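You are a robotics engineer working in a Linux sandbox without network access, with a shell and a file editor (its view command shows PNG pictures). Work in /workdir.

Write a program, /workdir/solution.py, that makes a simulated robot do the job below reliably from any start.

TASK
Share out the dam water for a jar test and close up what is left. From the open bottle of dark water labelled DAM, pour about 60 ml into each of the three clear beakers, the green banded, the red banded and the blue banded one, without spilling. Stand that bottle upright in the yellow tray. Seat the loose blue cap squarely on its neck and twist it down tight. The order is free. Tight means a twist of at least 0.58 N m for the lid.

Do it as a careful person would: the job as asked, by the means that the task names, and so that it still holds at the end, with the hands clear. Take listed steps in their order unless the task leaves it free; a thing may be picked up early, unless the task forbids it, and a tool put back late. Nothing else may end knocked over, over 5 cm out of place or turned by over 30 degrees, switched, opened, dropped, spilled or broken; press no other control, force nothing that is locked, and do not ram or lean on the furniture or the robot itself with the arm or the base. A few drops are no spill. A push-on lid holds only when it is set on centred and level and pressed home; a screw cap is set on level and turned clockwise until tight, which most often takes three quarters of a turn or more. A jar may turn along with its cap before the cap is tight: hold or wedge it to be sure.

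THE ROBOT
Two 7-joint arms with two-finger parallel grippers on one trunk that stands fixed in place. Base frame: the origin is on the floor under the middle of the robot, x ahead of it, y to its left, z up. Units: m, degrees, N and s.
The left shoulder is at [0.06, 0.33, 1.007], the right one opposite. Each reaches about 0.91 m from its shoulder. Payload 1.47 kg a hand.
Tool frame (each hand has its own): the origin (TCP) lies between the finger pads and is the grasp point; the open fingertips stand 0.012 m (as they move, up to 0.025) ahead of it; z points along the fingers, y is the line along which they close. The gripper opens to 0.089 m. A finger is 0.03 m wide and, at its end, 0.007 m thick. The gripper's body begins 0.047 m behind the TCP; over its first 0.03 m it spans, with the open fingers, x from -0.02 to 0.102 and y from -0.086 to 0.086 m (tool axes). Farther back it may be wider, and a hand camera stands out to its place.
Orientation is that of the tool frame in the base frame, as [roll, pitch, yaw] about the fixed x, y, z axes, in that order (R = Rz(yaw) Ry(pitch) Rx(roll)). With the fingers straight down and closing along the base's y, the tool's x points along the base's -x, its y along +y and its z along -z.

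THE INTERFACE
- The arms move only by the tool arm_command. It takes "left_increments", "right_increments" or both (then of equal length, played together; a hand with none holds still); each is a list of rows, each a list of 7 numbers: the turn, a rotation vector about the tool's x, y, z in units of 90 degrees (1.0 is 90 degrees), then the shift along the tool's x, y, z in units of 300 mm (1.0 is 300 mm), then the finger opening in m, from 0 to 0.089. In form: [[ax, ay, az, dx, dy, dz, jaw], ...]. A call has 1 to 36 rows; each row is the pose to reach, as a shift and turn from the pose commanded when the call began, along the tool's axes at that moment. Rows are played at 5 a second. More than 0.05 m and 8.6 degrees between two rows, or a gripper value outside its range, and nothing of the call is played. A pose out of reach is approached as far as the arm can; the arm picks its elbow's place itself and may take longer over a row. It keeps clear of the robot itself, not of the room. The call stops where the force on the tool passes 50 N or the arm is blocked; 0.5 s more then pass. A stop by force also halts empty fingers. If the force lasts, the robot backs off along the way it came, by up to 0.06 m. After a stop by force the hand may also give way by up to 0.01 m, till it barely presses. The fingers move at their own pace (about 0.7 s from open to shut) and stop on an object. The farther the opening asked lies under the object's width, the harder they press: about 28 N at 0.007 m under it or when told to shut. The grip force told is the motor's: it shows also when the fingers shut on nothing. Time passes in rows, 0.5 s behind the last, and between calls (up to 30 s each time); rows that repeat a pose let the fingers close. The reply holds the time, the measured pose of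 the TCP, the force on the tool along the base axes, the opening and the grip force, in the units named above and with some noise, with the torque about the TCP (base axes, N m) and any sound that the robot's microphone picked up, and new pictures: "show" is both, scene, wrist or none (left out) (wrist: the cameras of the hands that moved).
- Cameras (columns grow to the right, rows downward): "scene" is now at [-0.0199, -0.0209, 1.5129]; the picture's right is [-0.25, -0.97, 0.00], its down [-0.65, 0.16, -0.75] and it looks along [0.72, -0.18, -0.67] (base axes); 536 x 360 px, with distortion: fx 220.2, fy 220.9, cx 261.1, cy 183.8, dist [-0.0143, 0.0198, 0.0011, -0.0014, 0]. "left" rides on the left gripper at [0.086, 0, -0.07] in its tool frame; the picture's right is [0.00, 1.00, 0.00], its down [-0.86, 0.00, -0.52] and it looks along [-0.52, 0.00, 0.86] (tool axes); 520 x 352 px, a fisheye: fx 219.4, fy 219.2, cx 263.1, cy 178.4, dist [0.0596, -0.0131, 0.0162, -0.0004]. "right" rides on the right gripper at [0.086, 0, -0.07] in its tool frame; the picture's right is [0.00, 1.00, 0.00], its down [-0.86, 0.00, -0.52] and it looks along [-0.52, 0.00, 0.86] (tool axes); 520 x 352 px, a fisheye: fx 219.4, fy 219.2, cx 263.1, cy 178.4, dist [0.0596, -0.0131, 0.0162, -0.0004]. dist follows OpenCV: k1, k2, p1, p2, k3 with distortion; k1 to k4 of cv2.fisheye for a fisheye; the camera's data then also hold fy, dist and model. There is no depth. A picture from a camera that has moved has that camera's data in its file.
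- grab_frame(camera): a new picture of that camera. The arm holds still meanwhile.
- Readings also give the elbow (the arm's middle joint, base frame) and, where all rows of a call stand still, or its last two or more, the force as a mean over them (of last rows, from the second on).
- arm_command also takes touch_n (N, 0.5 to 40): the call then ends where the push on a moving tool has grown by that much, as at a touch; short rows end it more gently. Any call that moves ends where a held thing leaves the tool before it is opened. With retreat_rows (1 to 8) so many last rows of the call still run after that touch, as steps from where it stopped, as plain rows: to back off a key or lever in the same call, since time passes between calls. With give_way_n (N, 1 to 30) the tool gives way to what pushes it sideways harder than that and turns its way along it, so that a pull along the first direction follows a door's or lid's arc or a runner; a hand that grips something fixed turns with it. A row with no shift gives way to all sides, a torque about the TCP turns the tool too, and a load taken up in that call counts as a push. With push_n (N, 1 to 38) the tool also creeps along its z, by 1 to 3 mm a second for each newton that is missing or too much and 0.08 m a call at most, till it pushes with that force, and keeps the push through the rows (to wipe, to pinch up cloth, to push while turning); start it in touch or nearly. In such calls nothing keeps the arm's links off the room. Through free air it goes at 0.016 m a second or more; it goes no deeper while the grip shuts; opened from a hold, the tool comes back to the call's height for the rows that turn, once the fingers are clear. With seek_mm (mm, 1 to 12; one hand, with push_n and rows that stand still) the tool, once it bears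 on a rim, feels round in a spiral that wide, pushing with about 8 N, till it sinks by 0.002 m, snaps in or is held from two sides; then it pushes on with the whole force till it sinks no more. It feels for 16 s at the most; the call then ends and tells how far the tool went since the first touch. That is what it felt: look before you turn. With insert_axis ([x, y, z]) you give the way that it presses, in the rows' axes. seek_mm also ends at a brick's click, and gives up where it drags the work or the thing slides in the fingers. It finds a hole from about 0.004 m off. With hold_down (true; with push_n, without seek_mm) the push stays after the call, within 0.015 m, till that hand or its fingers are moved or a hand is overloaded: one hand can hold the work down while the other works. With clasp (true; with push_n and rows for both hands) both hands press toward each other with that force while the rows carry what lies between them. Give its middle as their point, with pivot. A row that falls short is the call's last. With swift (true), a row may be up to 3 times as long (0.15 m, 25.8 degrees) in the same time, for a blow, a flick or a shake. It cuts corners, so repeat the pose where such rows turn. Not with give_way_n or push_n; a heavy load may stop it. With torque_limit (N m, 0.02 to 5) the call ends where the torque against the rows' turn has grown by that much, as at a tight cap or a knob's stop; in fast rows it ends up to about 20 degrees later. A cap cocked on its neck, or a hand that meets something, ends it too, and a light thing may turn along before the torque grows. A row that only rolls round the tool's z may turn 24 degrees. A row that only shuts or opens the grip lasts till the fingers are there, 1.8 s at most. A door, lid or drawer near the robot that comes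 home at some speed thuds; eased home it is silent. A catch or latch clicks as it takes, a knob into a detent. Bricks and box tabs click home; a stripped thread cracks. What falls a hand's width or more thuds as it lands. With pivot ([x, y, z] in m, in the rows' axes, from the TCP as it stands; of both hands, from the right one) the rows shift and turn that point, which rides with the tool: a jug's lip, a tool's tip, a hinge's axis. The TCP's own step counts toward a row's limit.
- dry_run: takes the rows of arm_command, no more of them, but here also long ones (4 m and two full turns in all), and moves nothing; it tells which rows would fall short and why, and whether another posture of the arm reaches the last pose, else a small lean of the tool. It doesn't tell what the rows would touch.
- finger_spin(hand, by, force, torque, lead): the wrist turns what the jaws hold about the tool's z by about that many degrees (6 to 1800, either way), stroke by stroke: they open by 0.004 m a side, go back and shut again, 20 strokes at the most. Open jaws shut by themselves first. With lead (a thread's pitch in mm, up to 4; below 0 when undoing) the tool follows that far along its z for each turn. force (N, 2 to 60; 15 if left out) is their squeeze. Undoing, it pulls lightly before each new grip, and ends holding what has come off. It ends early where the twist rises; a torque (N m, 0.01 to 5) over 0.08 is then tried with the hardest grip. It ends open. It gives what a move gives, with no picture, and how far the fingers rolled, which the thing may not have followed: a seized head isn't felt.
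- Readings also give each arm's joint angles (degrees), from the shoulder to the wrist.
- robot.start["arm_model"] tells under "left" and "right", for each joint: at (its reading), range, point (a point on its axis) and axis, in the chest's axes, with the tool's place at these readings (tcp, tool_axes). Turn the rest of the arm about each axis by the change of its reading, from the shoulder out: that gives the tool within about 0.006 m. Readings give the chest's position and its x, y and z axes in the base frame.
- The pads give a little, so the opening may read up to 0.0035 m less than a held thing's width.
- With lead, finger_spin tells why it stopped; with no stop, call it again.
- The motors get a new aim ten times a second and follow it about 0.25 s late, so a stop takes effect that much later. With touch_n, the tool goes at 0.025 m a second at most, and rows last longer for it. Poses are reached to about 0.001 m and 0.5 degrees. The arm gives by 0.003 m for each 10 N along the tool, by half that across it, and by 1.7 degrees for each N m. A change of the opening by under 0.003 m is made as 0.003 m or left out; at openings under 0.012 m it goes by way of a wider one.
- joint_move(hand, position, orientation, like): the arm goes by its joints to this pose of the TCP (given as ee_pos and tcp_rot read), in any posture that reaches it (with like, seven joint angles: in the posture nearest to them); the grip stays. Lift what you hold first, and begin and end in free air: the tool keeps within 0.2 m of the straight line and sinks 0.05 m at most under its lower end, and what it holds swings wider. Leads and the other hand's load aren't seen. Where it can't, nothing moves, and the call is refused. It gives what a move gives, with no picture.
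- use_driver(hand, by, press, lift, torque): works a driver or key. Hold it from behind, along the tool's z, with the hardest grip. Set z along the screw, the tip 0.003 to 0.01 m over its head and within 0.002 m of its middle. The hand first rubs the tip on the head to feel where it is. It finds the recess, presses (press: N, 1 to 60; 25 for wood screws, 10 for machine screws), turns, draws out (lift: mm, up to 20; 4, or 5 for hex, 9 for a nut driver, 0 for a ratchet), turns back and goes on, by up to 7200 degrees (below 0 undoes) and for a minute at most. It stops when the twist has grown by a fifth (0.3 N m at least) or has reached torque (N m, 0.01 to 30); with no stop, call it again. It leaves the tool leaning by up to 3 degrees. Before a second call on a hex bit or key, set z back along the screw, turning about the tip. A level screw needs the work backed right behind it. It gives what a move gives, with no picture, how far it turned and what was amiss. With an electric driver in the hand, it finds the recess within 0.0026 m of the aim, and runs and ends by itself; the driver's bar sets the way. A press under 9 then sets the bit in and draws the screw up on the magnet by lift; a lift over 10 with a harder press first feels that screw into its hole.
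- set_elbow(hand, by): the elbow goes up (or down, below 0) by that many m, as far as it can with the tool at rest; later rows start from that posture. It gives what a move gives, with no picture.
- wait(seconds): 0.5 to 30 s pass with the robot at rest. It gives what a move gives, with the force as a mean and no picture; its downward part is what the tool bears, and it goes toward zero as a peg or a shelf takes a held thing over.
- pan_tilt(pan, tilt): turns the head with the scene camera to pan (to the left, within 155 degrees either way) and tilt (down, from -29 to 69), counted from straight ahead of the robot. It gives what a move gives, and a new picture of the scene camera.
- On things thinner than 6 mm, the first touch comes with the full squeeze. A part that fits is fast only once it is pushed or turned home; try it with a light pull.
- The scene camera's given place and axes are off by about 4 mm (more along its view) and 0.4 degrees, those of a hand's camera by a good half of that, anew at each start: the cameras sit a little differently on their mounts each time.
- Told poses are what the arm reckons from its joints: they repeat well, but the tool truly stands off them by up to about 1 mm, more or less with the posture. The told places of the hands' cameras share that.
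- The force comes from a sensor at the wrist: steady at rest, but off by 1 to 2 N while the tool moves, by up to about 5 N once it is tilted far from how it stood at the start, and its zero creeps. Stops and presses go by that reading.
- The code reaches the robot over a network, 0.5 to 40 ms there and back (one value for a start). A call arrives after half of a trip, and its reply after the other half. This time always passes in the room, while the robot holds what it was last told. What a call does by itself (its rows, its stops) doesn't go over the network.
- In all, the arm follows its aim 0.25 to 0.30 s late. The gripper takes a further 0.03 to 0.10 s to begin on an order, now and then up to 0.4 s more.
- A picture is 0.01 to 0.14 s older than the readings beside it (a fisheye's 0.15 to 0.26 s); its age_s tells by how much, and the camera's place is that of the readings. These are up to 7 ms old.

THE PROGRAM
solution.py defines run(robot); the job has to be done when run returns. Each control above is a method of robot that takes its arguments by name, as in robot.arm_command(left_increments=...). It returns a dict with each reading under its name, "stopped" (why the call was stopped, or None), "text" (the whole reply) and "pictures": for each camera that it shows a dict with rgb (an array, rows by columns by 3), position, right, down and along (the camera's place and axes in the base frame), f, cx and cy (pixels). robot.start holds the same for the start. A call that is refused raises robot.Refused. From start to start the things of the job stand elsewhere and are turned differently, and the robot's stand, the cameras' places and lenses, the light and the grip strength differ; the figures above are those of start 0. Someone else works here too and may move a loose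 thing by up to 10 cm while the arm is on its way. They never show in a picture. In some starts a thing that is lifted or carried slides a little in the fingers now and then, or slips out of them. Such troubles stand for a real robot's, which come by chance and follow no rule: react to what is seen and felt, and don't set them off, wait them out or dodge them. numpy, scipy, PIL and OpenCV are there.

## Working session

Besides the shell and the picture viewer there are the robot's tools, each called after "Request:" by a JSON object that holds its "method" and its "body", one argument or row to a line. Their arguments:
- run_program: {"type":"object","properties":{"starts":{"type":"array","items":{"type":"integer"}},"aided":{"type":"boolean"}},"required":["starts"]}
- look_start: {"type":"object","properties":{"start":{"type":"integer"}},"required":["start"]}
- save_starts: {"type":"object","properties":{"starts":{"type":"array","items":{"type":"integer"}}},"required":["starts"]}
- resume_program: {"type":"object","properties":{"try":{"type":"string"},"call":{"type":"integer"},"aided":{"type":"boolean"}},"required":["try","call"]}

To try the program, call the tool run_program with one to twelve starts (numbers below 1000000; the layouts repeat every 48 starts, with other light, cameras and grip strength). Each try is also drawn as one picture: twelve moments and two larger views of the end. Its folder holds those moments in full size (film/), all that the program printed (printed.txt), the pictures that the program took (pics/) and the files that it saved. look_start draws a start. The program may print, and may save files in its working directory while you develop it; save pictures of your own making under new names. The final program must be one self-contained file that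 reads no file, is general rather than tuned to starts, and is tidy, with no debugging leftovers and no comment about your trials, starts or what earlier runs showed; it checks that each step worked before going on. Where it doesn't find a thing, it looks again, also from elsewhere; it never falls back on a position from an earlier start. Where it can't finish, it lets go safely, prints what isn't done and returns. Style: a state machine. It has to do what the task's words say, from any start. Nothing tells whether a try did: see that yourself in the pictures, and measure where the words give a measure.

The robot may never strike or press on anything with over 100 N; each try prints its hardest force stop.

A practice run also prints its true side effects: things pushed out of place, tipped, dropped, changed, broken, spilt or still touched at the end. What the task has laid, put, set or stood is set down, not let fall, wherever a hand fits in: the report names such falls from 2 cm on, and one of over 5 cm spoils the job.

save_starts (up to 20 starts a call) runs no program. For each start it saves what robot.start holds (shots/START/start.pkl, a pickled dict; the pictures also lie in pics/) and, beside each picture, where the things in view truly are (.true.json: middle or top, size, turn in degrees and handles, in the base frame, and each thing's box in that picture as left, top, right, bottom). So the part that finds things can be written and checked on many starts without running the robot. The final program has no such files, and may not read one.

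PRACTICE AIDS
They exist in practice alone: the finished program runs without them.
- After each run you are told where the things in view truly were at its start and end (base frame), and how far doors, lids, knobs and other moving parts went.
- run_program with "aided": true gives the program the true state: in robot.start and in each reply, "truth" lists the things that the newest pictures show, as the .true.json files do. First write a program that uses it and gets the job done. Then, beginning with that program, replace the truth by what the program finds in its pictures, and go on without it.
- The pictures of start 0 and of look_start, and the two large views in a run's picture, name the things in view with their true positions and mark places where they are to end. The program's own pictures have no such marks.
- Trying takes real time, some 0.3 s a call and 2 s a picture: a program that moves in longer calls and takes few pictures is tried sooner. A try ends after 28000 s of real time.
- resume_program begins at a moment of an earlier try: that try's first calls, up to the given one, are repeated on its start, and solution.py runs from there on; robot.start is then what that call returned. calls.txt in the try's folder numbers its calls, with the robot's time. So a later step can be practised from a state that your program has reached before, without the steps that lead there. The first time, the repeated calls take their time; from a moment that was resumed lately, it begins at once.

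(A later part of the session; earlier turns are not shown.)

Request:
{"method": "run_program", "body": {
  "starts": [1006,1019,1032,1047,1053,1068,1081,1094],
  "aided": true
}}

```text
start 1006: the program crashed; ended at 136 s after 85 calls; force stops 0; side effects: none; picture: runs/020_start1006/film.png
truly, at the start (base frame, m): sample bottle middle [0.801, -0.156, 0.946], turned 30.0 degrees; green banded beaker middle [0.759, -0.435, 0.925], turned -6.0 degrees; red banded beaker middle [0.637, -0.483, 0.925], turned 33.0 degrees; blue banded beaker middle [0.682, -0.311, 0.925], turned 50.0 degrees; yellow fittings tray top [0.721, 0.172, 0.883], turned 118.0 degrees
truly, at the end (base frame, m): sample bottle middle [0.647, -0.19, 0.946], turned 45.0 degrees; green banded beaker middle [0.759, -0.435, 0.925], turned -6.0 degrees; red banded beaker middle [0.637, -0.483, 0.925], turned 33.0 degrees; blue banded beaker middle [0.682, -0.311, 0.925], turned 50.0 degrees; yellow fittings tray top [0.721, 0.172, 0.883], turned 118.0 degrees; lid middle [0.68, -0.091, 0.888], turned 0.0 degrees; fittings tray middle [0.721, 0.172, 0.9], turned 118.0 degrees; sample vial middle [0.95, -0.16, 0.922], turned -90.0 degrees; sample vial middle [0.95, -0.095, 0.922], turned -90.0 degrees; sample vial middle [0.95, -0.225, 0.922], turned -90.0 degrees; sample vial middle [0.95, -0.03, 0.922], turned -90.0 degrees; lid middle [0.95, 0.064, 1.008], turned -90.0 degrees
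truly, parts that move: ball valve handle turns from 0 (shut) to 90 (open) degrees: -0 at the start, -0 to -0 on the way, -0 at the end; turbidity meter read button slides from 0 (shut) to 3 (open) mm: -0 at the start, -0 to -0 on the way, -0 at the end; turbidity meter zero button slides from 0 (shut) to 3 (open) mm: -0 at the start, -0 to -0 on the way, -0 at the end; elbows drawer slides from 0 (shut) to 368 (open) mm: 0 at the start, 0 to 0 on the way, 0 at the end; pump rollers turns from 0 (shut) to 360 (open) degrees: -0 at the start, -0 to -0 on the way, -0 at the end; dosing pump dose dial turns from 0 (shut) to 120 (open) degrees: -0 at the start, -0 to -0 on the way, -0 at the end
survey|takeB|red 9|red 56|green 44|green 66|blue 39|blue 62|set_down
Traceback (most recent call last):
  File "solution.py", line 1623, in run
    Job(robot).run()
    ~~~~~~~~~~~~~~^^
  File "solution.py", line 1022, in run
    state = self.attempt(state if visits[state] <= VISITS.get(state, 6) else 'give_up')
  File "solution.py", line 1028, in attempt
    return getattr(self, state)()
           ~~~~~~~~~~~~~~~~~~~~^^
  File "solution.py", line 1397, in set_down
    return self.next_step() if self.put_down(hand, plan) else 'set_down'
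           ~~~~~~~~~~~~~~^^
  File "solution.py", line 1059, in next_step
    stations = self.capping_stations([self.room.places['bottle']])
                                      ~~~~~~~~~~~~~~~~^^^^^^^^^^
KeyError: 'bottle'

start 1019: the program crashed; ended at 75 s after 48 calls; force stops 0; side effects: none; picture: runs/020_start1019/film.png
truly, at the start (base frame, m): sample bottle middle [0.784, 0.282, 0.946], turned -147.0 degrees; green banded beaker middle [0.594, -0.029, 0.925], turned -155.0 degrees; red banded beaker middle [0.758, -0.348, 0.925], turned -77.0 degrees; blue banded beaker middle [0.731, -0.093, 0.925], turned -155.0 degrees; yellow fittings tray top [0.715, 0.497, 0.883], turned -172.0 degrees
truly, at the end (base frame, m): sample bottle middle [0.622, -0.294, 0.946], turned -176.0 degrees; green banded beaker middle [0.594, -0.029, 0.925], turned -155.0 degrees; red banded beaker middle [0.758, -0.348, 0.925], turned -77.0 degrees; blue banded beaker middle [0.731, -0.093, 0.925], turned -155.0 degrees; yellow fittings tray top [0.715, 0.497, 0.883], turned -172.0 degrees; ball valve handle middle [0.88, -0.38, 0.94], turned to -0.0 degrees (shut 0.0, open 90.0); sample vial middle [0.9, -0.225, 0.922], turned -90.0 degrees; ball valve middle [0.88, -0.38, 0.902], turned -80.0 degrees; sample vial middle [0.9, -0.16, 0.922], turned -90.0 degrees; sample vial middle [0.9, -0.095, 0.922], turned -90.0 degrees
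truly, parts that move: acidity meter read button slides from 0 (shut) to 3 (open) mm: -0 at the start, -0 to -0 on the way, -0 at the end; acidity meter power button slides from 0 (shut) to 3 (open) mm: -0 at the start, -0 to -0 on the way, -0 at the end; vials drawer slides from 0 (shut) to 368 (open) mm: 0 at the start, 0 to 0 on the way, 0 at the end; turbidity meter power button slides from 0 (shut) to 3 (open) mm: -0 at the start, -0 to -0 on the way, -0 at the end; electrode arm slides from 0 (shut) to 90 (open) mm: 0.1 at the start, 0.1 to 0.1 on the way, 0.1 at the end; ball valve handle turns from 0 (shut) to 90 (open) degrees: -0 at the start, -0 to -0 on the way, -0 at the end; turbidity meter read button slides from 0 (shut) to 3 (open) mm: -0 at the start, -0 to -0 on the way, -0 at the end; turbidity meter zero button slides from 0 (shut) to 3 (open) mm: -0 at the start, -0 to -0 on the way, -0 at the end
survey|takeB|blue 11|blue 60|set_down|takeB
Traceback (most recent call last):
  File "solution.py", line 1623, in run
    Job(robot).run()
    ~~~~~~~~~~~~~~^^
  File "solution.py", line 1022, in run
    state = self.attempt(state if visits[state] <= VISITS.get(state, 6) else 'give_up')
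  File "solution.py", line 1028, in attempt
    return getattr(self, state)()
           ~~~~~~~~~~~~~~~~~~~~^^
  File "solution.py", line 1311, in take_bottle
    hand = self.carrier = max(self.hands, key=self.fitness)
                          ~~~^^^^^^^^^^^^^^^^^^^^^^^^^^^^^^
  File "solution.py", line 1188, in fitness
    grasps = self.grasp_worths(hand, [self.room.places['bottle']], CARRY_GRIPS, CARRY_H)
                                      ~~~~~~~~~~~~~~~~^^^^^^^^^^
KeyError: 'bottle'

start 1032: the program crashed; ended at 81 s after 54 calls; force stops 0; side effects: none; picture: runs/020_start1032/film.png
truly, at the start (base frame, m): sample bottle middle [0.776, 0.169, 0.946], turned 175.0 degrees; green banded beaker middle [0.765, 0.054, 0.925], turned 166.0 degrees; red banded beaker middle [0.785, -0.292, 0.925], turned -108.0 degrees; blue banded beaker middle [0.702, -0.106, 0.925], turned -114.0 degrees; yellow fittings tray top [0.709, 0.342, 0.883], turned -1.0 degrees
truly, at the end (base frame, m): sample bottle middle [0.597, 0.026, 0.946], turned 155.0 degrees; green banded beaker middle [0.765, 0.054, 0.925], turned 166.0 degrees; red banded beaker middle [0.785, -0.292, 0.925], turned -108.0 degrees; blue banded beaker middle [0.702, -0.106, 0.925], turned -114.0 degrees; yellow fittings tray top [0.709, 0.342, 0.883], turned -1.0 degrees; lid middle [0.63, 0.182, 0.888], turned 0.0 degrees; fittings tray middle [0.709, 0.342, 0.9], turned -1.0 degrees; sample vial middle [0.9, -0.03, 0.922], turned -90.0 degrees; lid middle [0.9, 0.337, 1.008], turned -90.0 degrees; pH four buffer bottle middle [0.9, 0.337, 0.946], turned -90.0 degrees; sample vial middle [0.9, -0.095, 0.922], turned -90.0 degrees
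truly, parts that move: acidity meter read button slides from 0 (shut) to 3 (open) mm: -0 at the start, -0 to -0 on the way, -0 at the end; acidity meter power button slides from 0 (shut) to 3 (open) mm: -0 at the start, -0 to -0 on the way, -0 at the end; electrode arm slides from 0 (shut) to 90 (open) mm: 0.1 at the start, 0.1 to 0.1 on the way, 0.1 at the end; turbidity meter power button slides from 0 (shut) to 3 (open) mm: -0 at the start, -0 to -0 on the way, -0 at the end; turbidity meter zero button slides from 0 (shut) to 3 (open) mm: -0 at the start, -0 to -0 on the way, -0 at the end; turbidity meter read button slides from 0 (shut) to 3 (open) mm: -0 at the start, -0 to -0 on the way, -0 at the end
survey|takeB|green 14|green 51|green 62|set_down|takeB
Traceback (most recent call last):
  File "solution.py", line 1623, in run
    Job(robot).run()
    ~~~~~~~~~~~~~~^^
  File "solution.py", line 1022, in run
    state = self.attempt(state if visits[state] <= VISITS.get(state, 6) else 'give_up')
  File "solution.py", line 1028, in attempt
    return getattr(self, state)()
           ~~~~~~~~~~~~~~~~~~~~^^
  File "solution.py", line 1311, in take_bottle
    hand = self.carrier = max(self.hands, key=self.fitness)
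                          ~~~^^^^^^^^^^^^^^^^^^^^^^^^^^^^^^
  File "solution.py", line 1188, in fitness
    grasps = self.grasp_worths(hand, [self.room.places['bottle']], CARRY_GRIPS, CARRY_H)
                                      ~~~~~~~~~~~~~~~~^^^^^^^^^^
KeyError: 'bottle'

start 1047: the program crashed; ended at 147 s after 92 calls; force stops 0; side effects: none; picture: runs/020_start1047/film.png
truly, at the start (base frame, m): sample bottle middle [0.788, -0.04, 0.946], turned -110.0 degrees; green banded beaker middle [0.584, -0.1, 0.925], turned -9.0 degrees; red banded beaker middle [0.637, -0.492, 0.925], turned 7.0 degrees; blue banded beaker middle [0.59, -0.339, 0.925], turned -159.0 degrees; yellow fittings tray top [0.694, 0.243, 0.883], turned 51.0 degrees
truly, at the end (base frame, m): sample bottle middle [0.607, -0.226, 0.946], turned -109.0 degrees; green banded beaker middle [0.584, -0.1, 0.925], turned -9.0 degrees; red banded beaker middle [0.637, -0.492, 0.925], turned 7.0 degrees; blue banded beaker middle [0.59, -0.339, 0.925], turned -159.0 degrees; yellow fittings tray top [0.694, 0.243, 0.883], turned 51.0 degrees; lid middle [0.63, -0.024, 0.888], turned 0.0 degrees; ball valve handle middle [0.88, -0.33, 0.94], turned to -0.0 degrees (shut 0.0, open 90.0); sample vial middle [0.9, -0.175, 0.922], turned -90.0 degrees; ball valve middle [0.88, -0.33, 0.902], turned -80.0 degrees
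truly, parts that move: ball valve handle turns from 0 (shut) to 90 (open) degrees: -0 at the start, -0 to -0 on the way, -0 at the end; turbidity meter read button slides from 0 (shut) to 3 (open) mm: -0 at the start, -0 to -0 on the way, -0 at the end; turbidity meter zero button slides from 0 (shut) to 3 (open) mm: -0 at the start, -0 to -0 on the way, -0 at the end; elbows drawer slides from 0 (shut) to 368 (open) mm: 0 at the start, 0 to 0 on the way, 0 at the end
survey|takeB|red 15|red 61|bottle has slid by 4 mm|green 34|green 58|bottle has slid by 2 mm|blue 34|blue 57|set_down|bottle has slid by 4 mm|set_down
Traceback (most recent call last):
  File "solution.py", line 1623, in run
    Job(robot).run()
    ~~~~~~~~~~~~~~^^
  File "solution.py", line 1022, in run
    state = self.attempt(state if visits[state] <= VISITS.get(state, 6) else 'give_up')
  File "solution.py", line 1028, in attempt
    return getattr(self, state)()
           ~~~~~~~~~~~~~~~~~~~~^^
  File "solution.py", line 1397, in set_down
    return self.next_step() if self.put_down(hand, plan) else 'set_down'
           ~~~~~~~~~~~~~~^^
  File "solution.py", line 1059, in next_step
    stations = self.capping_stations([self.room.places['bottle']])
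                                      ~~~~~~~~~~~~~~~~^^^^^^^^^^
KeyError: 'bottle'

start 1053: the program crashed; ended at 139 s after 85 calls; force stops 0; side effects: none; picture: runs/020_start1053/film.png
truly, at the start (base frame, m): sample bottle middle [0.662, -0.071, 0.946], turned 5.0 degrees; green banded beaker middle [0.761, -0.105, 0.925], turned 70.0 degrees; red banded beaker middle [0.697, -0.488, 0.925], turned 7.0 degrees; blue banded beaker middle [0.611, -0.309, 0.925], turned 168.0 degrees; yellow fittings tray top [0.711, 0.341, 0.883], turned 105.0 degrees; lid middle [0.63, 0.013, 0.888], turned 0.0 degrees
truly, at the end (base frame, m): sample bottle middle [0.597, 0.125, 0.946], turned 54.0 degrees; green banded beaker middle [0.761, -0.105, 0.925], turned 70.0 degrees; red banded beaker middle [0.697, -0.488, 0.925], turned 7.0 degrees; blue banded beaker middle [0.611, -0.309, 0.925], turned 168.0 degrees; yellow fittings tray top [0.711, 0.341, 0.883], turned 105.0 degrees; lid middle [0.63, 0.013, 0.888], turned 0.0 degrees; fittings tray middle [0.711, 0.341, 0.9], turned 105.0 degrees; lid middle [0.9, 0.168, 1.008], turned -90.0 degrees; pH four buffer bottle middle [0.9, 0.168, 0.946], turned -90.0 degrees; lid middle [0.9, 0.273, 1.008], turned -90.0 degrees; sample vial middle [0.9, 0.02, 0.922], turned -90.0 degrees
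truly, parts that move: ball valve handle turns from 0 (shut) to 90 (open) degrees: -0 at the start, -0 to -0 on the way, -0 at the end; turbidity meter read button slides from 0 (shut) to 3 (open) mm: -0 at the start, -0 to -0 on the way, -0 at the end; elbows drawer slides from 0 (shut) to 368 (open) mm: 0 at the start, 0 to 0 on the way, 0 at the end; pump rollers turns from 0 (shut) to 360 (open) degrees: -0 at the start, -0 to -0 on the way, -0 at the end; turbidity meter zero button slides from 0 (shut) to 3 (open) mm: -0 at the start, -0 to -0 on the way, -0 at the end; turbidity meter power button slides from 0 (shut) to 3 (open) mm: -0 at the start, -0 to -0 on the way, -0 at the end
survey|takeB|red 16|red 62|blue 39|blue 59|green 47|green 62|set_down
Traceback (most recent call last):
  File "solution.py", line 1623, in run
    Job(robot).run()
    ~~~~~~~~~~~~~~^^
  File "solution.py", line 1022, in run
    state = self.attempt(state if visits[state] <= VISITS.get(state, 6) else 'give_up')
  File "solution.py", line 1028, in attempt
    return getattr(self, state)()
           ~~~~~~~~~~~~~~~~~~~~^^
  File "solution.py", line 1397, in set_down
    return self.next_step() if self.put_down(hand, plan) else 'set_down'
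           ~~~~~~~~~~~~~~^^
  File "solution.py", line 1059, in next_step
    stations = self.capping_stations([self.room.places['bottle']])
                                      ~~~~~~~~~~~~~~~~^^^^^^^^^^
KeyError: 'bottle'

start 1068: the program ran to its end; ended at 322 s after 186 calls; force stops 0; side effects: none; picture: runs/020_start1068/film.png
truly, at the start (base frame, m): sample bottle middle [0.72, 0.034, 0.946], turned -140.0 degrees; green banded beaker middle [0.698, -0.195, 0.925], turned -35.0 degrees; red banded beaker middle [0.581, -0.447, 0.925], turned -80.0 degrees; blue banded beaker middle [0.588, -0.16, 0.925], turned -16.0 degrees; yellow fittings tray top [0.648, 0.236, 0.883], turned -93.0 degrees; lid middle [0.63, -0.023, 0.888], turned 0.0 degrees
truly, at the end (base frame, m): sample bottle middle [0.659, 0.246, 0.95], turned -107.0 degrees; green banded beaker middle [0.698, -0.195, 0.925], turned -35.0 degrees; red banded beaker middle [0.581, -0.447, 0.925], turned -80.0 degrees; blue banded beaker middle [0.588, -0.16, 0.925], turned -16.0 degrees; yellow fittings tray top [0.648, 0.236, 0.883], turned -93.0 degrees; lid middle [0.659, 0.246, 1.013], turned 83.0 degrees; fittings tray middle [0.648, 0.236, 0.9], turned -93.0 degrees
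truly, parts that move: turbidity meter power button slides from 0 (shut) to 3 (open) mm: -0 at the start, -0 to -0 on the way, -0 at the end; ball valve handle turns from 0 (shut) to 90 (open) degrees: -0 at the start, -0 to -0 on the way, -0 at the end; elbows drawer slides from 0 (shut) to 368 (open) mm: 0 at the start, 0 to 0 on the way, 0 at the end; turbidity meter read button slides from 0 (shut) to 3 (open) mm: -0 at the start, -0 to -0 on the way, -0 at the end; turbidity meter zero button slides from 0 (shut) to 3 (open) mm: -0 at the start, -0 to -0 on the way, -0 at the end; vials drawer slides from 0 (shut) to 368 (open) mm: 0 at the start, 0 to 0 on the way, 0 at the end; acidity meter read button slides from 0 (shut) to 3 (open) mm: -0 at the start, -0 to -0 on the way, -0 at the end
survey|takeB|red 13|red 66|green 41|green 64|MOVED tray 43 w1.2 call 60|MOVED tray 34 w1.3 call 64|blue 43|blue 57|set_down|take_cap|steadyB|seat_cap|push 124|tighten|spun 248|spun 1|0.74Nm|leaveB|takeB|stand_in_tray|stand_in_tray|survey|MOVED bottle 27 w2.9 call 186|Done.

start 1081: the program crashed; ended at 147 s after 91 calls; force stops 0; side effects: none; picture: runs/020_start1081/film.png
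truly, at the start (base frame, m): sample bottle middle [0.736, 0.295, 0.946], turned -91.0 degrees; green banded beaker middle [0.607, 0.035, 0.925], turned 139.0 degrees; red banded beaker middle [0.753, -0.107, 0.925], turned 158.0 degrees; blue banded beaker middle [0.602, 0.178, 0.925], turned 172.0 degrees; yellow fittings tray top [0.69, 0.584, 0.883], turned -102.0 degrees
truly, at the end (base frame, m): sample bottle middle [0.597, 0.37, 0.946], turned -24.0 degrees; green banded beaker middle [0.607, 0.035, 0.925], turned 139.0 degrees; red banded beaker middle [0.753, -0.107, 0.925], turned 158.0 degrees; blue banded beaker middle [0.602, 0.178, 0.925], turned 172.0 degrees; yellow fittings tray top [0.69, 0.584, 0.883], turned -102.0 degrees; lid middle [0.63, 0.259, 0.888], turned 0.0 degrees; fittings tray middle [0.69, 0.584, 0.9], turned -102.0 degrees; lid middle [0.9, 0.414, 1.008], turned -90.0 degrees; pH four buffer bottle middle [0.9, 0.414, 0.946], turned -90.0 degrees; lid middle [0.9, 0.519, 1.008], turned -90.0 degrees; pH seven buffer bottle middle [0.9, 0.519, 0.946], turned -90.0 degrees
truly, parts that move: acidity meter power button slides from 0 (shut) to 3 (open) mm: -0 at the start, -0 to -0 on the way, -0 at the end; acidity meter read button slides from 0 (shut) to 3 (open) mm: -0 at the start, -0 to -0 on the way, -0 at the end; vials drawer slides from 0 (shut) to 368 (open) mm: 0 at the start, 0 to 0 on the way, 0 at the end; acidity meter cal button slides from 0 (shut) to 3 (open) mm: -0 at the start, -0 to -0 on the way, -0 at the end; electrode arm slides from 0 (shut) to 90 (open) mm: 0.1 at the start, 0.1 to 0.1 on the way, 0.1 at the end; turbidity meter power button slides from 0 (shut) to 3 (open) mm: -0 at the start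, -0 to -0 on the way, -0 at the end; turbidity meter zero button slides from 0 (shut) to 3 (open) mm: -0 at the start, -0 to -0 on the way, -0 at the end; turbidity meter read button slides from 0 (shut) to 3 (open) mm: -0 at the start, -0 to -0 on the way, -0 at the end
survey|takeB|green 16|green 55|green 57|red 38|red 59|blue 39|blue 60|set_down
Traceback (most recent call last):
  File "solution.py", line 1623, in run
    Job(robot).run()
    ~~~~~~~~~~~~~~^^
  File "solution.py", line 1022, in run
    state = self.attempt(state if visits[state] <= VISITS.get(state, 6) else 'give_up')
  File "solution.py", line 1028, in attempt
    return getattr(self, state)()
           ~~~~~~~~~~~~~~~~~~~~^^
  File "solution.py", line 1397, in set_down
    return self.next_step() if self.put_down(hand, plan) else 'set_down'
           ~~~~~~~~~~~~~~^^
  File "solution.py", line 1059, in next_step
    stations = self.capping_stations([self.room.places['bottle']])
                                      ~~~~~~~~~~~~~~~~^^^^^^^^^^
KeyError: 'bottle'

start 1094: the program crashed; ended at 138 s after 85 calls; force stops 0; side effects: none; picture: runs/020_start1094/film.png
truly, at the start (base frame, m): sample bottle middle [0.649, 0.025, 0.946], turned -84.0 degrees; green banded beaker middle [0.785, -0.04, 0.925], turned 127.0 degrees; red banded beaker middle [0.742, -0.233, 0.925], turned -148.0 degrees; blue banded beaker middle [0.613, 0.136, 0.925], turned -77.0 degrees; yellow fittings tray top [0.648, 0.573, 0.883], turned 93.0 degrees
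truly, at the end (base frame, m): sample bottle middle [0.596, 0.02, 0.946], turned -97.0 degrees; green banded beaker middle [0.785, -0.04, 0.925], turned 127.0 degrees; red banded beaker middle [0.742, -0.233, 0.925], turned -148.0 degrees; blue banded beaker middle [0.613, 0.136, 0.925], turned -77.0 degrees; yellow fittings tray top [0.648, 0.573, 0.883], turned 93.0 degrees; lid middle [0.63, 0.246, 0.888], turned 0.0 degrees; sample vial middle [0.9, -0.045, 0.922], turned -90.0 degrees; sample vial middle [0.9, -0.11, 0.922], turned -90.0 degrees; sample vial middle [0.9, 0.02, 0.922], turned -90.0 degrees; sample vial middle [0.9, -0.175, 0.922], turned -90.0 degrees; fittings tray middle [0.648, 0.573, 0.9], turned 93.0 degrees; ball valve handle middle [0.88, -0.33, 0.94], turned to -0.0 degrees (shut 0.0, open 90.0)
truly, parts that move: ball valve handle turns from 0 (shut) to 90 (open) degrees: -0 at the start, -0 to -0 on the way, -0 at the end; turbidity meter read button slides from 0 (shut) to 3 (open) mm: -0 at the start, -0 to -0 on the way, -0 at the end; turbidity meter zero button slides from 0 (shut) to 3 (open) mm: -0 at the start, -0 to -0 on the way, -0 at the end; turbidity meter power button slides from 0 (shut) to 3 (open) mm: -0 at the start, -0 to -0 on the way, -0 at the end; pump rollers turns from 0 (shut) to 360 (open) degrees: -0 at the start, -0 to -0 on the way, -0 at the end; dosing pump dose dial turns from 0 (shut) to 120 (open) degrees: -0 at the start, -0 to -0 on the way, -0 at the end; elbows drawer slides from 0 (shut) to 368 (open) mm: 0 at the start, 0 to 0 on the way, 0 at the end
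survey|takeB|green 14|green 57|red 39|red 61|blue 39|blue 62|set_down
Traceback (most recent call last):
  File "solution.py", line 1623, in run
    Job(robot).run()
    ~~~~~~~~~~~~~~^^
  File "solution.py", line 1022, in run
    state = self.attempt(state if visits[state] <= VISITS.get(state, 6) else 'give_up')
  File "solution.py", line 1028, in attempt
    return getattr(self, state)()
           ~~~~~~~~~~~~~~~~~~~~^^
  File "solution.py", line 1397, in set_down
    return self.next_step() if self.put_down(hand, plan) else 'set_down'
           ~~~~~~~~~~~~~~^^
  File "solution.py", line 1059, in next_step
    stations = self.capping_stations([self.room.places['bottle']])
                                      ~~~~~~~~~~~~~~~~^^^^^^^^^^
KeyError: 'bottle'
```

```bash
cd /workdir/dev && ls && wc -l p*.py && grep -n "worths\|room.places\|def note\|def forget" p*.py
```

```text
base.py
cam.py
dbg.py
e1.py
e2.py
e3.py
e4.py
e5.py
e6.py
ed.py
edges.json
edges.py
iktest.py
kin.py
lg.py
lib.py
mall.sh
mk.sh
mkdev.sh
mkdump.sh
mock.py
p0_head.py
p1_vision.py
p2_model.py
p3_ways.py
p4_hand.py
p5_job.py
plot.py
side.py
side2.py
sv.py
t_b.py
t_blue.py
t_false.py
t_g.py
t_g2.py
t_gv.py
t_held.py
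t_look.py
t_survey.py
t_tilt.py
t_w.py
tail_cal.py
tail_cock.py
tail_dump.py
tail_log.py
tail_model.py
tail_quiet.py
tail_unscrew.py
tail_weigh.py
tools.py
truth.py
  102 p0_head.py
  344 p1_vision.py
  217 p2_model.py
  123 p3_ways.py
  171 p4_hand.py
  571 p5_job.py
   13 plot.py
 1541 total
p2_model.py:118:        self.worths = {}
p2_model.py:125:    def note(self, name, seen):
p2_model.py:128:        if seen.worth > 0.7 * self.worths.get(name, 0.0) or off > 0.012 + 0.02 / seen.worth:
p2_model.py:129:            self.places[name], self.worths[name] = np.array(seen.place), seen.worth
p4_hand.py:27:    def note(self, reply):
p5_job.py:75:                self.bad_stations.append(self.room.places['bottle'])
p5_job.py:90:        places = self.room.places
p5_job.py:102:        stations = self.capping_stations([self.room.places['bottle']])
p5_job.py:124:        def note(name, sighted):
p5_job.py:129:        for colour, sighted in see_beakers(view, room.strip(), room.places).items():
p5_job.py:131:        if 'bottle' in room.places or all(hand.load != 'bottle' for hand in self.hands):
p5_job.py:132:            note('bottle', see_blue(view, room.strip(), self.drum(), room.places))
p5_job.py:134:            note('cap', see_blue(view, room.strip(), 'cap', room.places))
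p5_job.py:147:        self.room.places[name] = seen.place
p5_job.py:178:        others = [place for name, place in room.places.items() if name != 'tray']
p5_job.py:183:    def grasp_worths(self, hand, spots, grips, lift):
p5_job.py:200:                ways = ways_from_above(capper, self.room.places['cap'], CAP_H, 0.0, grips)
p5_job.py:208:            for spot, hold in self.grasp_worths(self.other(capper), caps, STEADY_GRIPS, 0.0).items():
p5_job.py:216:        return ways_to_pour(hand, grip, beaker, self.room.places[beaker], last)
p5_job.py:219:        x, y, yaw = self.room.places['tray']
p5_job.py:231:        grasps = self.grasp_worths(hand, [self.room.places['bottle']], CARRY_GRIPS, CARRY_H)
p5_job.py:258:        places = self.room.places
p5_job.py:279:        places = self.room.places
p5_job.py:348:            if wanted <= set(room.places):
p5_job.py:350:        raise Stuck('not found: ' + ', '.join(sorted(wanted - set(room.places))))
p5_job.py:360:        del self.room.places['bottle']
p5_job.py:367:        hand, places = self.carrier, self.room.places
p5_job.py:390:        beaker, place = spout.beaker, self.room.places[spout.beaker]
p5_job.py:433:            worths = self.grasp_worths(self.other(hand), spots, CARRY_GRIPS[:1], CARRY_H)
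p5_job.py:435:            worths = {spot: station.worth for spot, station in self.capping_stations(spots).items()}
p5_job.py:436:        ways = (way for spot, worth in worths.items() for way in ways_to_set(hand, hand.grip, spot, bonus=worth))
p5_job.py:452:        del self.room.places['cap']
p5_job.py:453:        plan = self.plan(hand, ways_to_wait(hand, grip, self.room.places['bottle']), 'here', hand.width, ('cap',))
```

```bash
cd /workdir/dev && cat p0_head.py p2_model.py
```

```text
"""Share out the dam water into three beakers, cap the bottle and stand it in the tray.

The job is a state machine (class Job).  Things are found in the hand cameras' pictures as
circles of known size, every move is first played through on a model of the arm, and each
share is measured by the water's edge in the beaker while it is poured.

Units: metres, degrees, newtons, millilitres.  Places are in the robot's base frame.
"""
import contextlib
import itertools
import math
from collections import Counter, namedtuple

import cv2
import numpy as np
from scipy.ndimage import gaussian_filter1d
from scipy.spatial.distance import cdist
from scipy.spatial.transform import Rotation

# The job
SHARE = 60.0
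TIGHT = 0.58
BEAKERS = ('green', 'red', 'blue')

# The bench and the things on it; heights count from a thing's foot
BENCH = 0.88
WORK_DEPTH = 0.305          # the strip behind the front edge that is free of other equipment
BOTTLE_R, SHOULDER_H = 0.030, 0.093
RING_R, RING_H = 0.021, 0.116
NECK_R, MOUTH_H = 0.0175, 0.133
CAP_R, CAP_H = 0.021, 0.016
SEATED_H, CLOSED_H = 0.123, 0.120   # the cap's lower edge when set on and when screwed home
LEAD = 3                            # the thread's pitch in millimetres
BEAKER_R, BEAKER_H = 0.036, 0.090
RIM_R, RIM_H, BAND_H = 0.0352, 0.089, 0.072
WATER_R, WATER_FLOOR = 0.0325, 0.002
TRAY_HALF, TRAY_H, TRAY_FLOOR = np.array([0.13, 0.10]), 0.04, 0.003

# The hands
OPEN = 0.089
CAMERA = np.array([0.0856, 0.0, -0.0704])
UP = np.array([0.0, 0.0, 1.0])


# --------------------------------------------------------------------------- geometry

Pose = namedtuple('Pose', 'p R')


def turn(axis, degrees):
    """The rotation matrix about a unit axis."""
    return Rotation.from_rotvec(np.asarray(axis, float) * math.radians(degrees)).as_matrix()


def heading(degrees):
    """The level unit vector that points so many degrees left of straight ahead."""
    return np.array([math.cos(math.radians(degrees)), math.sin(math.radians(degrees)), 0.0])


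def tool_frame(yaw, dip):
    """Tool axes with the fingers along a heading, dipped below level, the camera on top."""
    level = np.array([[0.0, 0.0, 1.0], [0.0, -1.0, 0.0], [1.0, 0.0, 0.0]])
    return turn(UP, yaw) @ turn([0, 1, 0], dip) @ level


def above(place, height):
    """The point at a height over the bench."""
    return np.array([place[0], place[1], BENCH + height])


def apart(a, b):
    """The level distance between two places."""
    return math.hypot(a[0] - b[0], a[1] - b[1])


def shifted(pose, by):
    return Pose(pose.p + by, pose.R)


def carried(pose, frame):
    """A pose that is given in a frame, in the axes that the frame itself is given in."""
    return Pose(frame.p + frame.R @ pose.p, frame.R @ pose.R)


def standing(place, height, yaw):
    """The frame of an upright thing whose foot is at a height over the bench."""
    return Pose(above(place, height), turn(UP, yaw))


def between(a, b, step, swing):
    """Poses from a (left out) to b, at most `step` metres and `swing` degrees apart."""
    spin = Rotation.from_matrix(a.R.T @ b.R).as_rotvec()
    count = max(1, math.ceil(max(np.linalg.norm(b.p - a.p) / step,
                                 math.degrees(np.linalg.norm(spin)) / swing) - 1e-6))
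    parts = np.arange(1, count + 1) / count
    turns = Rotation.from_rotvec(parts[:, None] * spin).as_matrix()
    return [Pose(a.p + (b.p - a.p) * t, a.R @ r) for t, r in zip(parts, turns)]


def path(route, step, swing):
    """A route's poses with as many between them as the steps need."""
    return [route[0]] + [pose for a, b in zip(route, route[1:]) for pose in between(a, b, step, swing)]


# --------------------------------------------------------------------------- foreseeing

HOME = np.radians([10, -48, 0, 147, -19, 27, 21])   # an easy posture, the hand over the bench's edge
TWIST_JOINT = 2         # twists the upper arm; at zero the elbow is on top
ELBOW_RANGE = np.radians([30, 170])


class ArmModel:
    """One arm's kinematics, worked out for many postures at once."""

    def __init__(self, model, chest):
        self.at = np.radians(model['at'])
        self.low, self.high = np.radians(model['range']).T
        self.low[3], self.high[3] = ELBOW_RANGE
        self.points = np.array(model['point']) @ chest.R.T + chest.p
        self.axes = np.array(model['axis']) @ chest.R.T
        self.axes /= np.linalg.norm(self.axes, axis=1, keepdims=True)
        self.tool = carried(Pose(np.array(model['tcp']), np.array(model['tool_axes']).T), chest)

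    def links(self, postures):
        """The tool's poses, a point on each joint's axis, and those axes."""
        spin, shift = np.tile(np.eye(3), (len(postures), 1, 1)), np.zeros((len(postures), 3))
        points, axes = [], []
        for point, axis, angles in zip(self.points, self.axes, (postures - self.at).T):
            points.append(spin @ point + shift)
            axes.append(spin @ axis)
            spin = spin @ Rotation.from_rotvec(np.outer(angles, axis)).as_matrix()
            shift = points[-1] - spin @ point
        return Pose(spin @ self.tool.p + shift, spin @ self.tool.R), np.stack(points, 1), np.stack(axes, 1)

    def follow(self, postures, goals, rounds=3, locked=()):
        """The postures that bring the tool to nearby goals with the least motion, and the miss."""
        for _ in range(rounds):
            tool, points, axes = self.links(postures)
            error = np.c_[goals.p - tool.p, 0.3 * np.cross(tool.R, goals.R, axis=1).sum(2) / 2]
            effect = np.concatenate([np.cross(axes, tool.p[:, None] - points), 0.3 * axes], 2)
            effect[:, list(locked)] = 0
            for _ in range(2):
                square = effect.transpose(0, 2, 1) @ effect + 1e-5 * np.eye(6)
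                step = (effect @ np.linalg.solve(square, error[..., None]))[..., 0]
                at_stop = np.where(step > 0, postures >= self.high, postures <= self.low)
                if not at_stop.any():
                    break
                effect[at_stop] = 0
            step /= np.maximum(1, np.abs(step).max(1, keepdims=True) / 0.3)
            postures = np.clip(postures + step, self.low, self.high)
        return postures, np.linalg.norm(error, axis=1)

    def postures_for(self, goals):
        """Easy postures for goals anywhere in reach, grown from the home posture."""
        postures = np.tile(HOME, (len(goals.p), 1))
        home = self.links(postures)[0]
        spin = Rotation.from_matrix(home.R.transpose(0, 2, 1) @ goals.R).as_rotvec()
        for part in np.linspace(0.1, 1, 10):
            on_way = Pose(home.p + part * (goals.p - home.p),
                          home.R @ Rotation.from_rotvec(part * spin).as_matrix())
            postures = self.follow(postures, on_way, rounds=2, locked=[TWIST_JOINT])[0]
        return self.follow(postures, goals)[0]

    def balls(self, postures, on_tool):
        """Balls (x, y, z, radius) that cover the given ones of the tool frame, wrist and forearm."""
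        tool, points, axes = self.links(postures)
        wrist, elbow = points[:, 4], points[:, 3]
        back = axes[:, 4] * np.sign(((elbow - wrist) * axes[:, 4]).sum(1, keepdims=True))
        arm = [(wrist + points[:, 6]) / 2, wrist, *(wrist + back * k for k in (0.06, 0.12, 0.18, 0.24)), elbow]
        centres = np.concatenate([on_tool[:, :3] @ tool.R.transpose(0, 2, 1) + tool.p[:, None],
                                  np.stack(arm, 1)], 1)
        radii = np.r_[on_tool[:, 3], 0.038, 0.040, 0.046, 0.050, 0.054, 0.058, 0.070]
        return np.concatenate([centres, np.broadcast_to(radii[:, None], (*centres.shape[:2], 1))], 2)


def fingertip_balls(jaw):
    return np.array([(x, side * (jaw / 2 + 0.005), z, 0.008)
                     for x in (-0.010, 0.010) for side in (-1, 1) for z in (-0.002, 0.018)])


def hand_balls(jaw):
    """Balls that cover the finger linkages, the gripper's body, the flange and the camera."""
    knuckle = 0.042 + 0.33 * jaw
    linkage = ((jaw / 2 + 0.006, -0.022), (knuckle - 0.008, -0.040), (knuckle, -0.058), (knuckle - 0.018, -0.075))
    return np.array([(0, side * y, z, 0.015) for side in (-1, 1) for y, z in linkage]
                    + [(0, y, -0.071, 0.025) for y in (-0.028, 0, 0.028)]
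                    + [(0, y, -0.110, 0.032) for y in (-0.014, 0.014)]
                    + [(0, 0, z, 0.039) for z in (-0.15, -0.185, -0.22, -0.255)]
                    + [(0.092, 0, -0.080, 0.018), (0.060, 0, -0.100, 0.016)])


LOAD_BALLS = {'cap': np.array([(0, 0, CAP_H / 2, 0.023)]),
              'bottle': np.array([(0, 0, h, BOTTLE_R + 0.001) for h in (0.031, 0.055, 0.080)]
                                 + [(0, 0, RING_H + 0.003, 0.023)]
                                 + [(x, y, 0.008, 0.009) for x, y, _ in spokes(8) * 0.023])}


def load_balls(load, grip):
    """Balls in the tool frame that cover a thing held with a grip."""
    if load is None:
        return np.zeros((0, 4))
    balls = LOAD_BALLS[load]
    return np.c_[(balls[:, :3] - grip.p) @ grip.R, balls[:, 3]]


def corner_distance(a, b):
    """The distance from a solid that a point lies beyond by a and b in two square directions."""
    return np.hypot(np.maximum(a, 0), np.maximum(b, 0)) + np.minimum(np.maximum(a, b), 0)


class Room:
    """Where the bench and the things on it were last seen."""

    DRUMS = {'bottle': ((BOTTLE_R, SHOULDER_H + 0.007), (CAP_R, CLOSED_H + CAP_H)), 'cap': ((CAP_R, CAP_H),),
             **{colour: ((BEAKER_R, BEAKER_H),) for colour in BEAKERS}}

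    def __init__(self):
        self.edge = None
        self.places = {}
        self.worths = {}
        self.changes = 0

    def strip(self):
        """The box of the bench in which the things of the job stand."""
        return self.edge, self.edge + WORK_DEPTH, -0.8, 0.8

    def note(self, name, seen):
        """Take a sighting in, unless a better one has shown the thing at about the same place."""
        off = apart(seen.place, self.places.get(name, seen.place))
        if seen.worth > 0.7 * self.worths.get(name, 0.0) or off > 0.012 + 0.02 / seen.worth:
            self.places[name], self.worths[name] = np.array(seen.place), seen.worth
            self.changes += off > 0.02

    def beyond_tray(self, points):
        """How far points lie outside the tray's walls; below zero within them."""
        x, y, yaw = self.places['tray']
        beyond = np.abs((np.asarray(points)[..., :2] - (x, y)) @ turn(UP, yaw)[:2, :2]) - TRAY_HALF
        return corner_distance(beyond[..., 0], beyond[..., 1])

    def gaps(self, balls):
        """Each ball's gap to each obstacle, by the obstacle's name."""
        x, y, z, radius = np.moveaxis(balls, -1, 0)
        height, back = z - BENCH, self.edge + WORK_DEPTH
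        gaps = {'bench': corner_distance(self.edge - 0.01 - x, height),
                'equipment': np.minimum(corner_distance(back - x, height - 0.14),
                                        corner_distance(back + 0.09 - x, height - 0.45))}
        for name, place in self.places.items():
            if name == 'tray':
                gaps[name] = corner_distance(np.abs(self.beyond_tray(balls) + 0.004) - 0.008, height - TRAY_H)
            else:
                level = np.hypot(x - place[0], y - place[1])
                gaps[name] = np.min([corner_distance(level - r, height - h) for r, h in self.DRUMS[name]], 0)
        return {name: gap - radius for name, gap in gaps.items()}


# One way of doing a step: the tool's poses, a bonus for a favoured way, and what the step needs to know
Way = namedtuple('Way', 'route bonus detail')
Plan = namedtuple('Plan', 'worth route detail posture')
LEAST_GAP = 0.003


def stacked(poses):
    return Pose(np.array([pose.p for pose in poses]), np.array([pose.R for pose in poses]))


def foresee(room, hand, ways, start, jaw, load=None, grip=None, touches=(), other=None):
    """Play ways through on the arm's model; plans for those that are clear and in reach, best first.

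    The arm starts from 'here', or by a 'swing' of its joints to a way's first pose, or is
    only imagined 'there'.  The fingertips and the load may come up to the things in `touches`.
    """
    ways, model = list(ways), hand.model
    if not ways:
        return []
    paths = [path([hand.pose, *way.route] if start == 'here' else way.route, 0.03, 10) for way in ways]
    near = np.r_[fingertip_balls(jaw), load_balls(load, grip)]
    on_tool = np.r_[near, hand_balls(jaw)]
    others = other.balls(with_load=False) if other else np.zeros((0, 4))
    least = {}

    def mind_gaps(which, postures):
        balls = model.balls(postures, on_tool)
        gaps = {name: gap[:, len(near) if name in ('bench', *touches) else 0:]
                for name, gap in room.gaps(balls).items()}
        centres = balls[..., :3].reshape(-1, 3)
        close = others[((others[:, :3] > centres.min(0) - 0.16) & (others[:, :3] < centres.max(0) + 0.16)).all(1)]
        if len(close):
            gaps['arm'] = (cdist(centres, close[:, :3]) - close[:, 3]).min(1).reshape(len(balls), -1) - balls[..., 3]
        for name, gap in gaps.items():
            so_far = least.setdefault(name, np.ones(len(ways)))
            so_far[which] = np.minimum(so_far[which], gap.min(1))

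    alive = np.arange(len(ways))
    if start == 'here':
        first = np.tile(hand.posture, (len(ways), 1))
    else:
        first = model.postures_for(stacked([poses[0] for poses in paths]))
    if start == 'swing':
        for part in np.linspace(0.1, 0.9, 9):
            mind_gaps(alive, hand.posture + part * (first - hand.posture))
    postures, lengths = first.copy(), np.array([len(poses) for poses in paths])
    sound, margin, travel = np.ones(len(ways), bool), np.ones(len(ways)), np.zeros(len(ways))
    for k in range(1 if start == 'here' else 0, lengths.max()):
        alive = np.flatnonzero(sound & (lengths > k))
        if not len(alive):
            break
        after, miss = model.follow(postures[alive], stacked([paths[i][k] for i in alive]), rounds=4)
        step = np.abs(after - postures[alive]).max(1)
        postures[alive] = after
        travel[alive] += step + 4 * np.maximum(step - 0.25, 0)
        margin[alive] = np.minimum(margin[alive], np.minimum(after - model.low, model.high - after).min(1))
        mind_gaps(alive, after)
        sound[alive] = (miss < 0.002) & (step < 0.6)
        sound &= np.min(list(least.values()), 0) > LEAST_GAP
    crowding = sum(np.maximum(1 - gap / 0.045, 0) ** 2 + 2 * np.maximum(1 - gap / 0.012, 0) for gap in least.values())
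    strain = np.maximum(1 - margin / 0.4, 0) ** 2
    worth = np.array([way.bonus for way in ways]) - 2 * (crowding + strain) - 0.08 * travel
    plans = [Plan(worth[i], ways[i].route, ways[i].detail, first[i]) for i in np.flatnonzero(sound)]
    return sorted(plans, key=lambda plan: -plan.worth)
```

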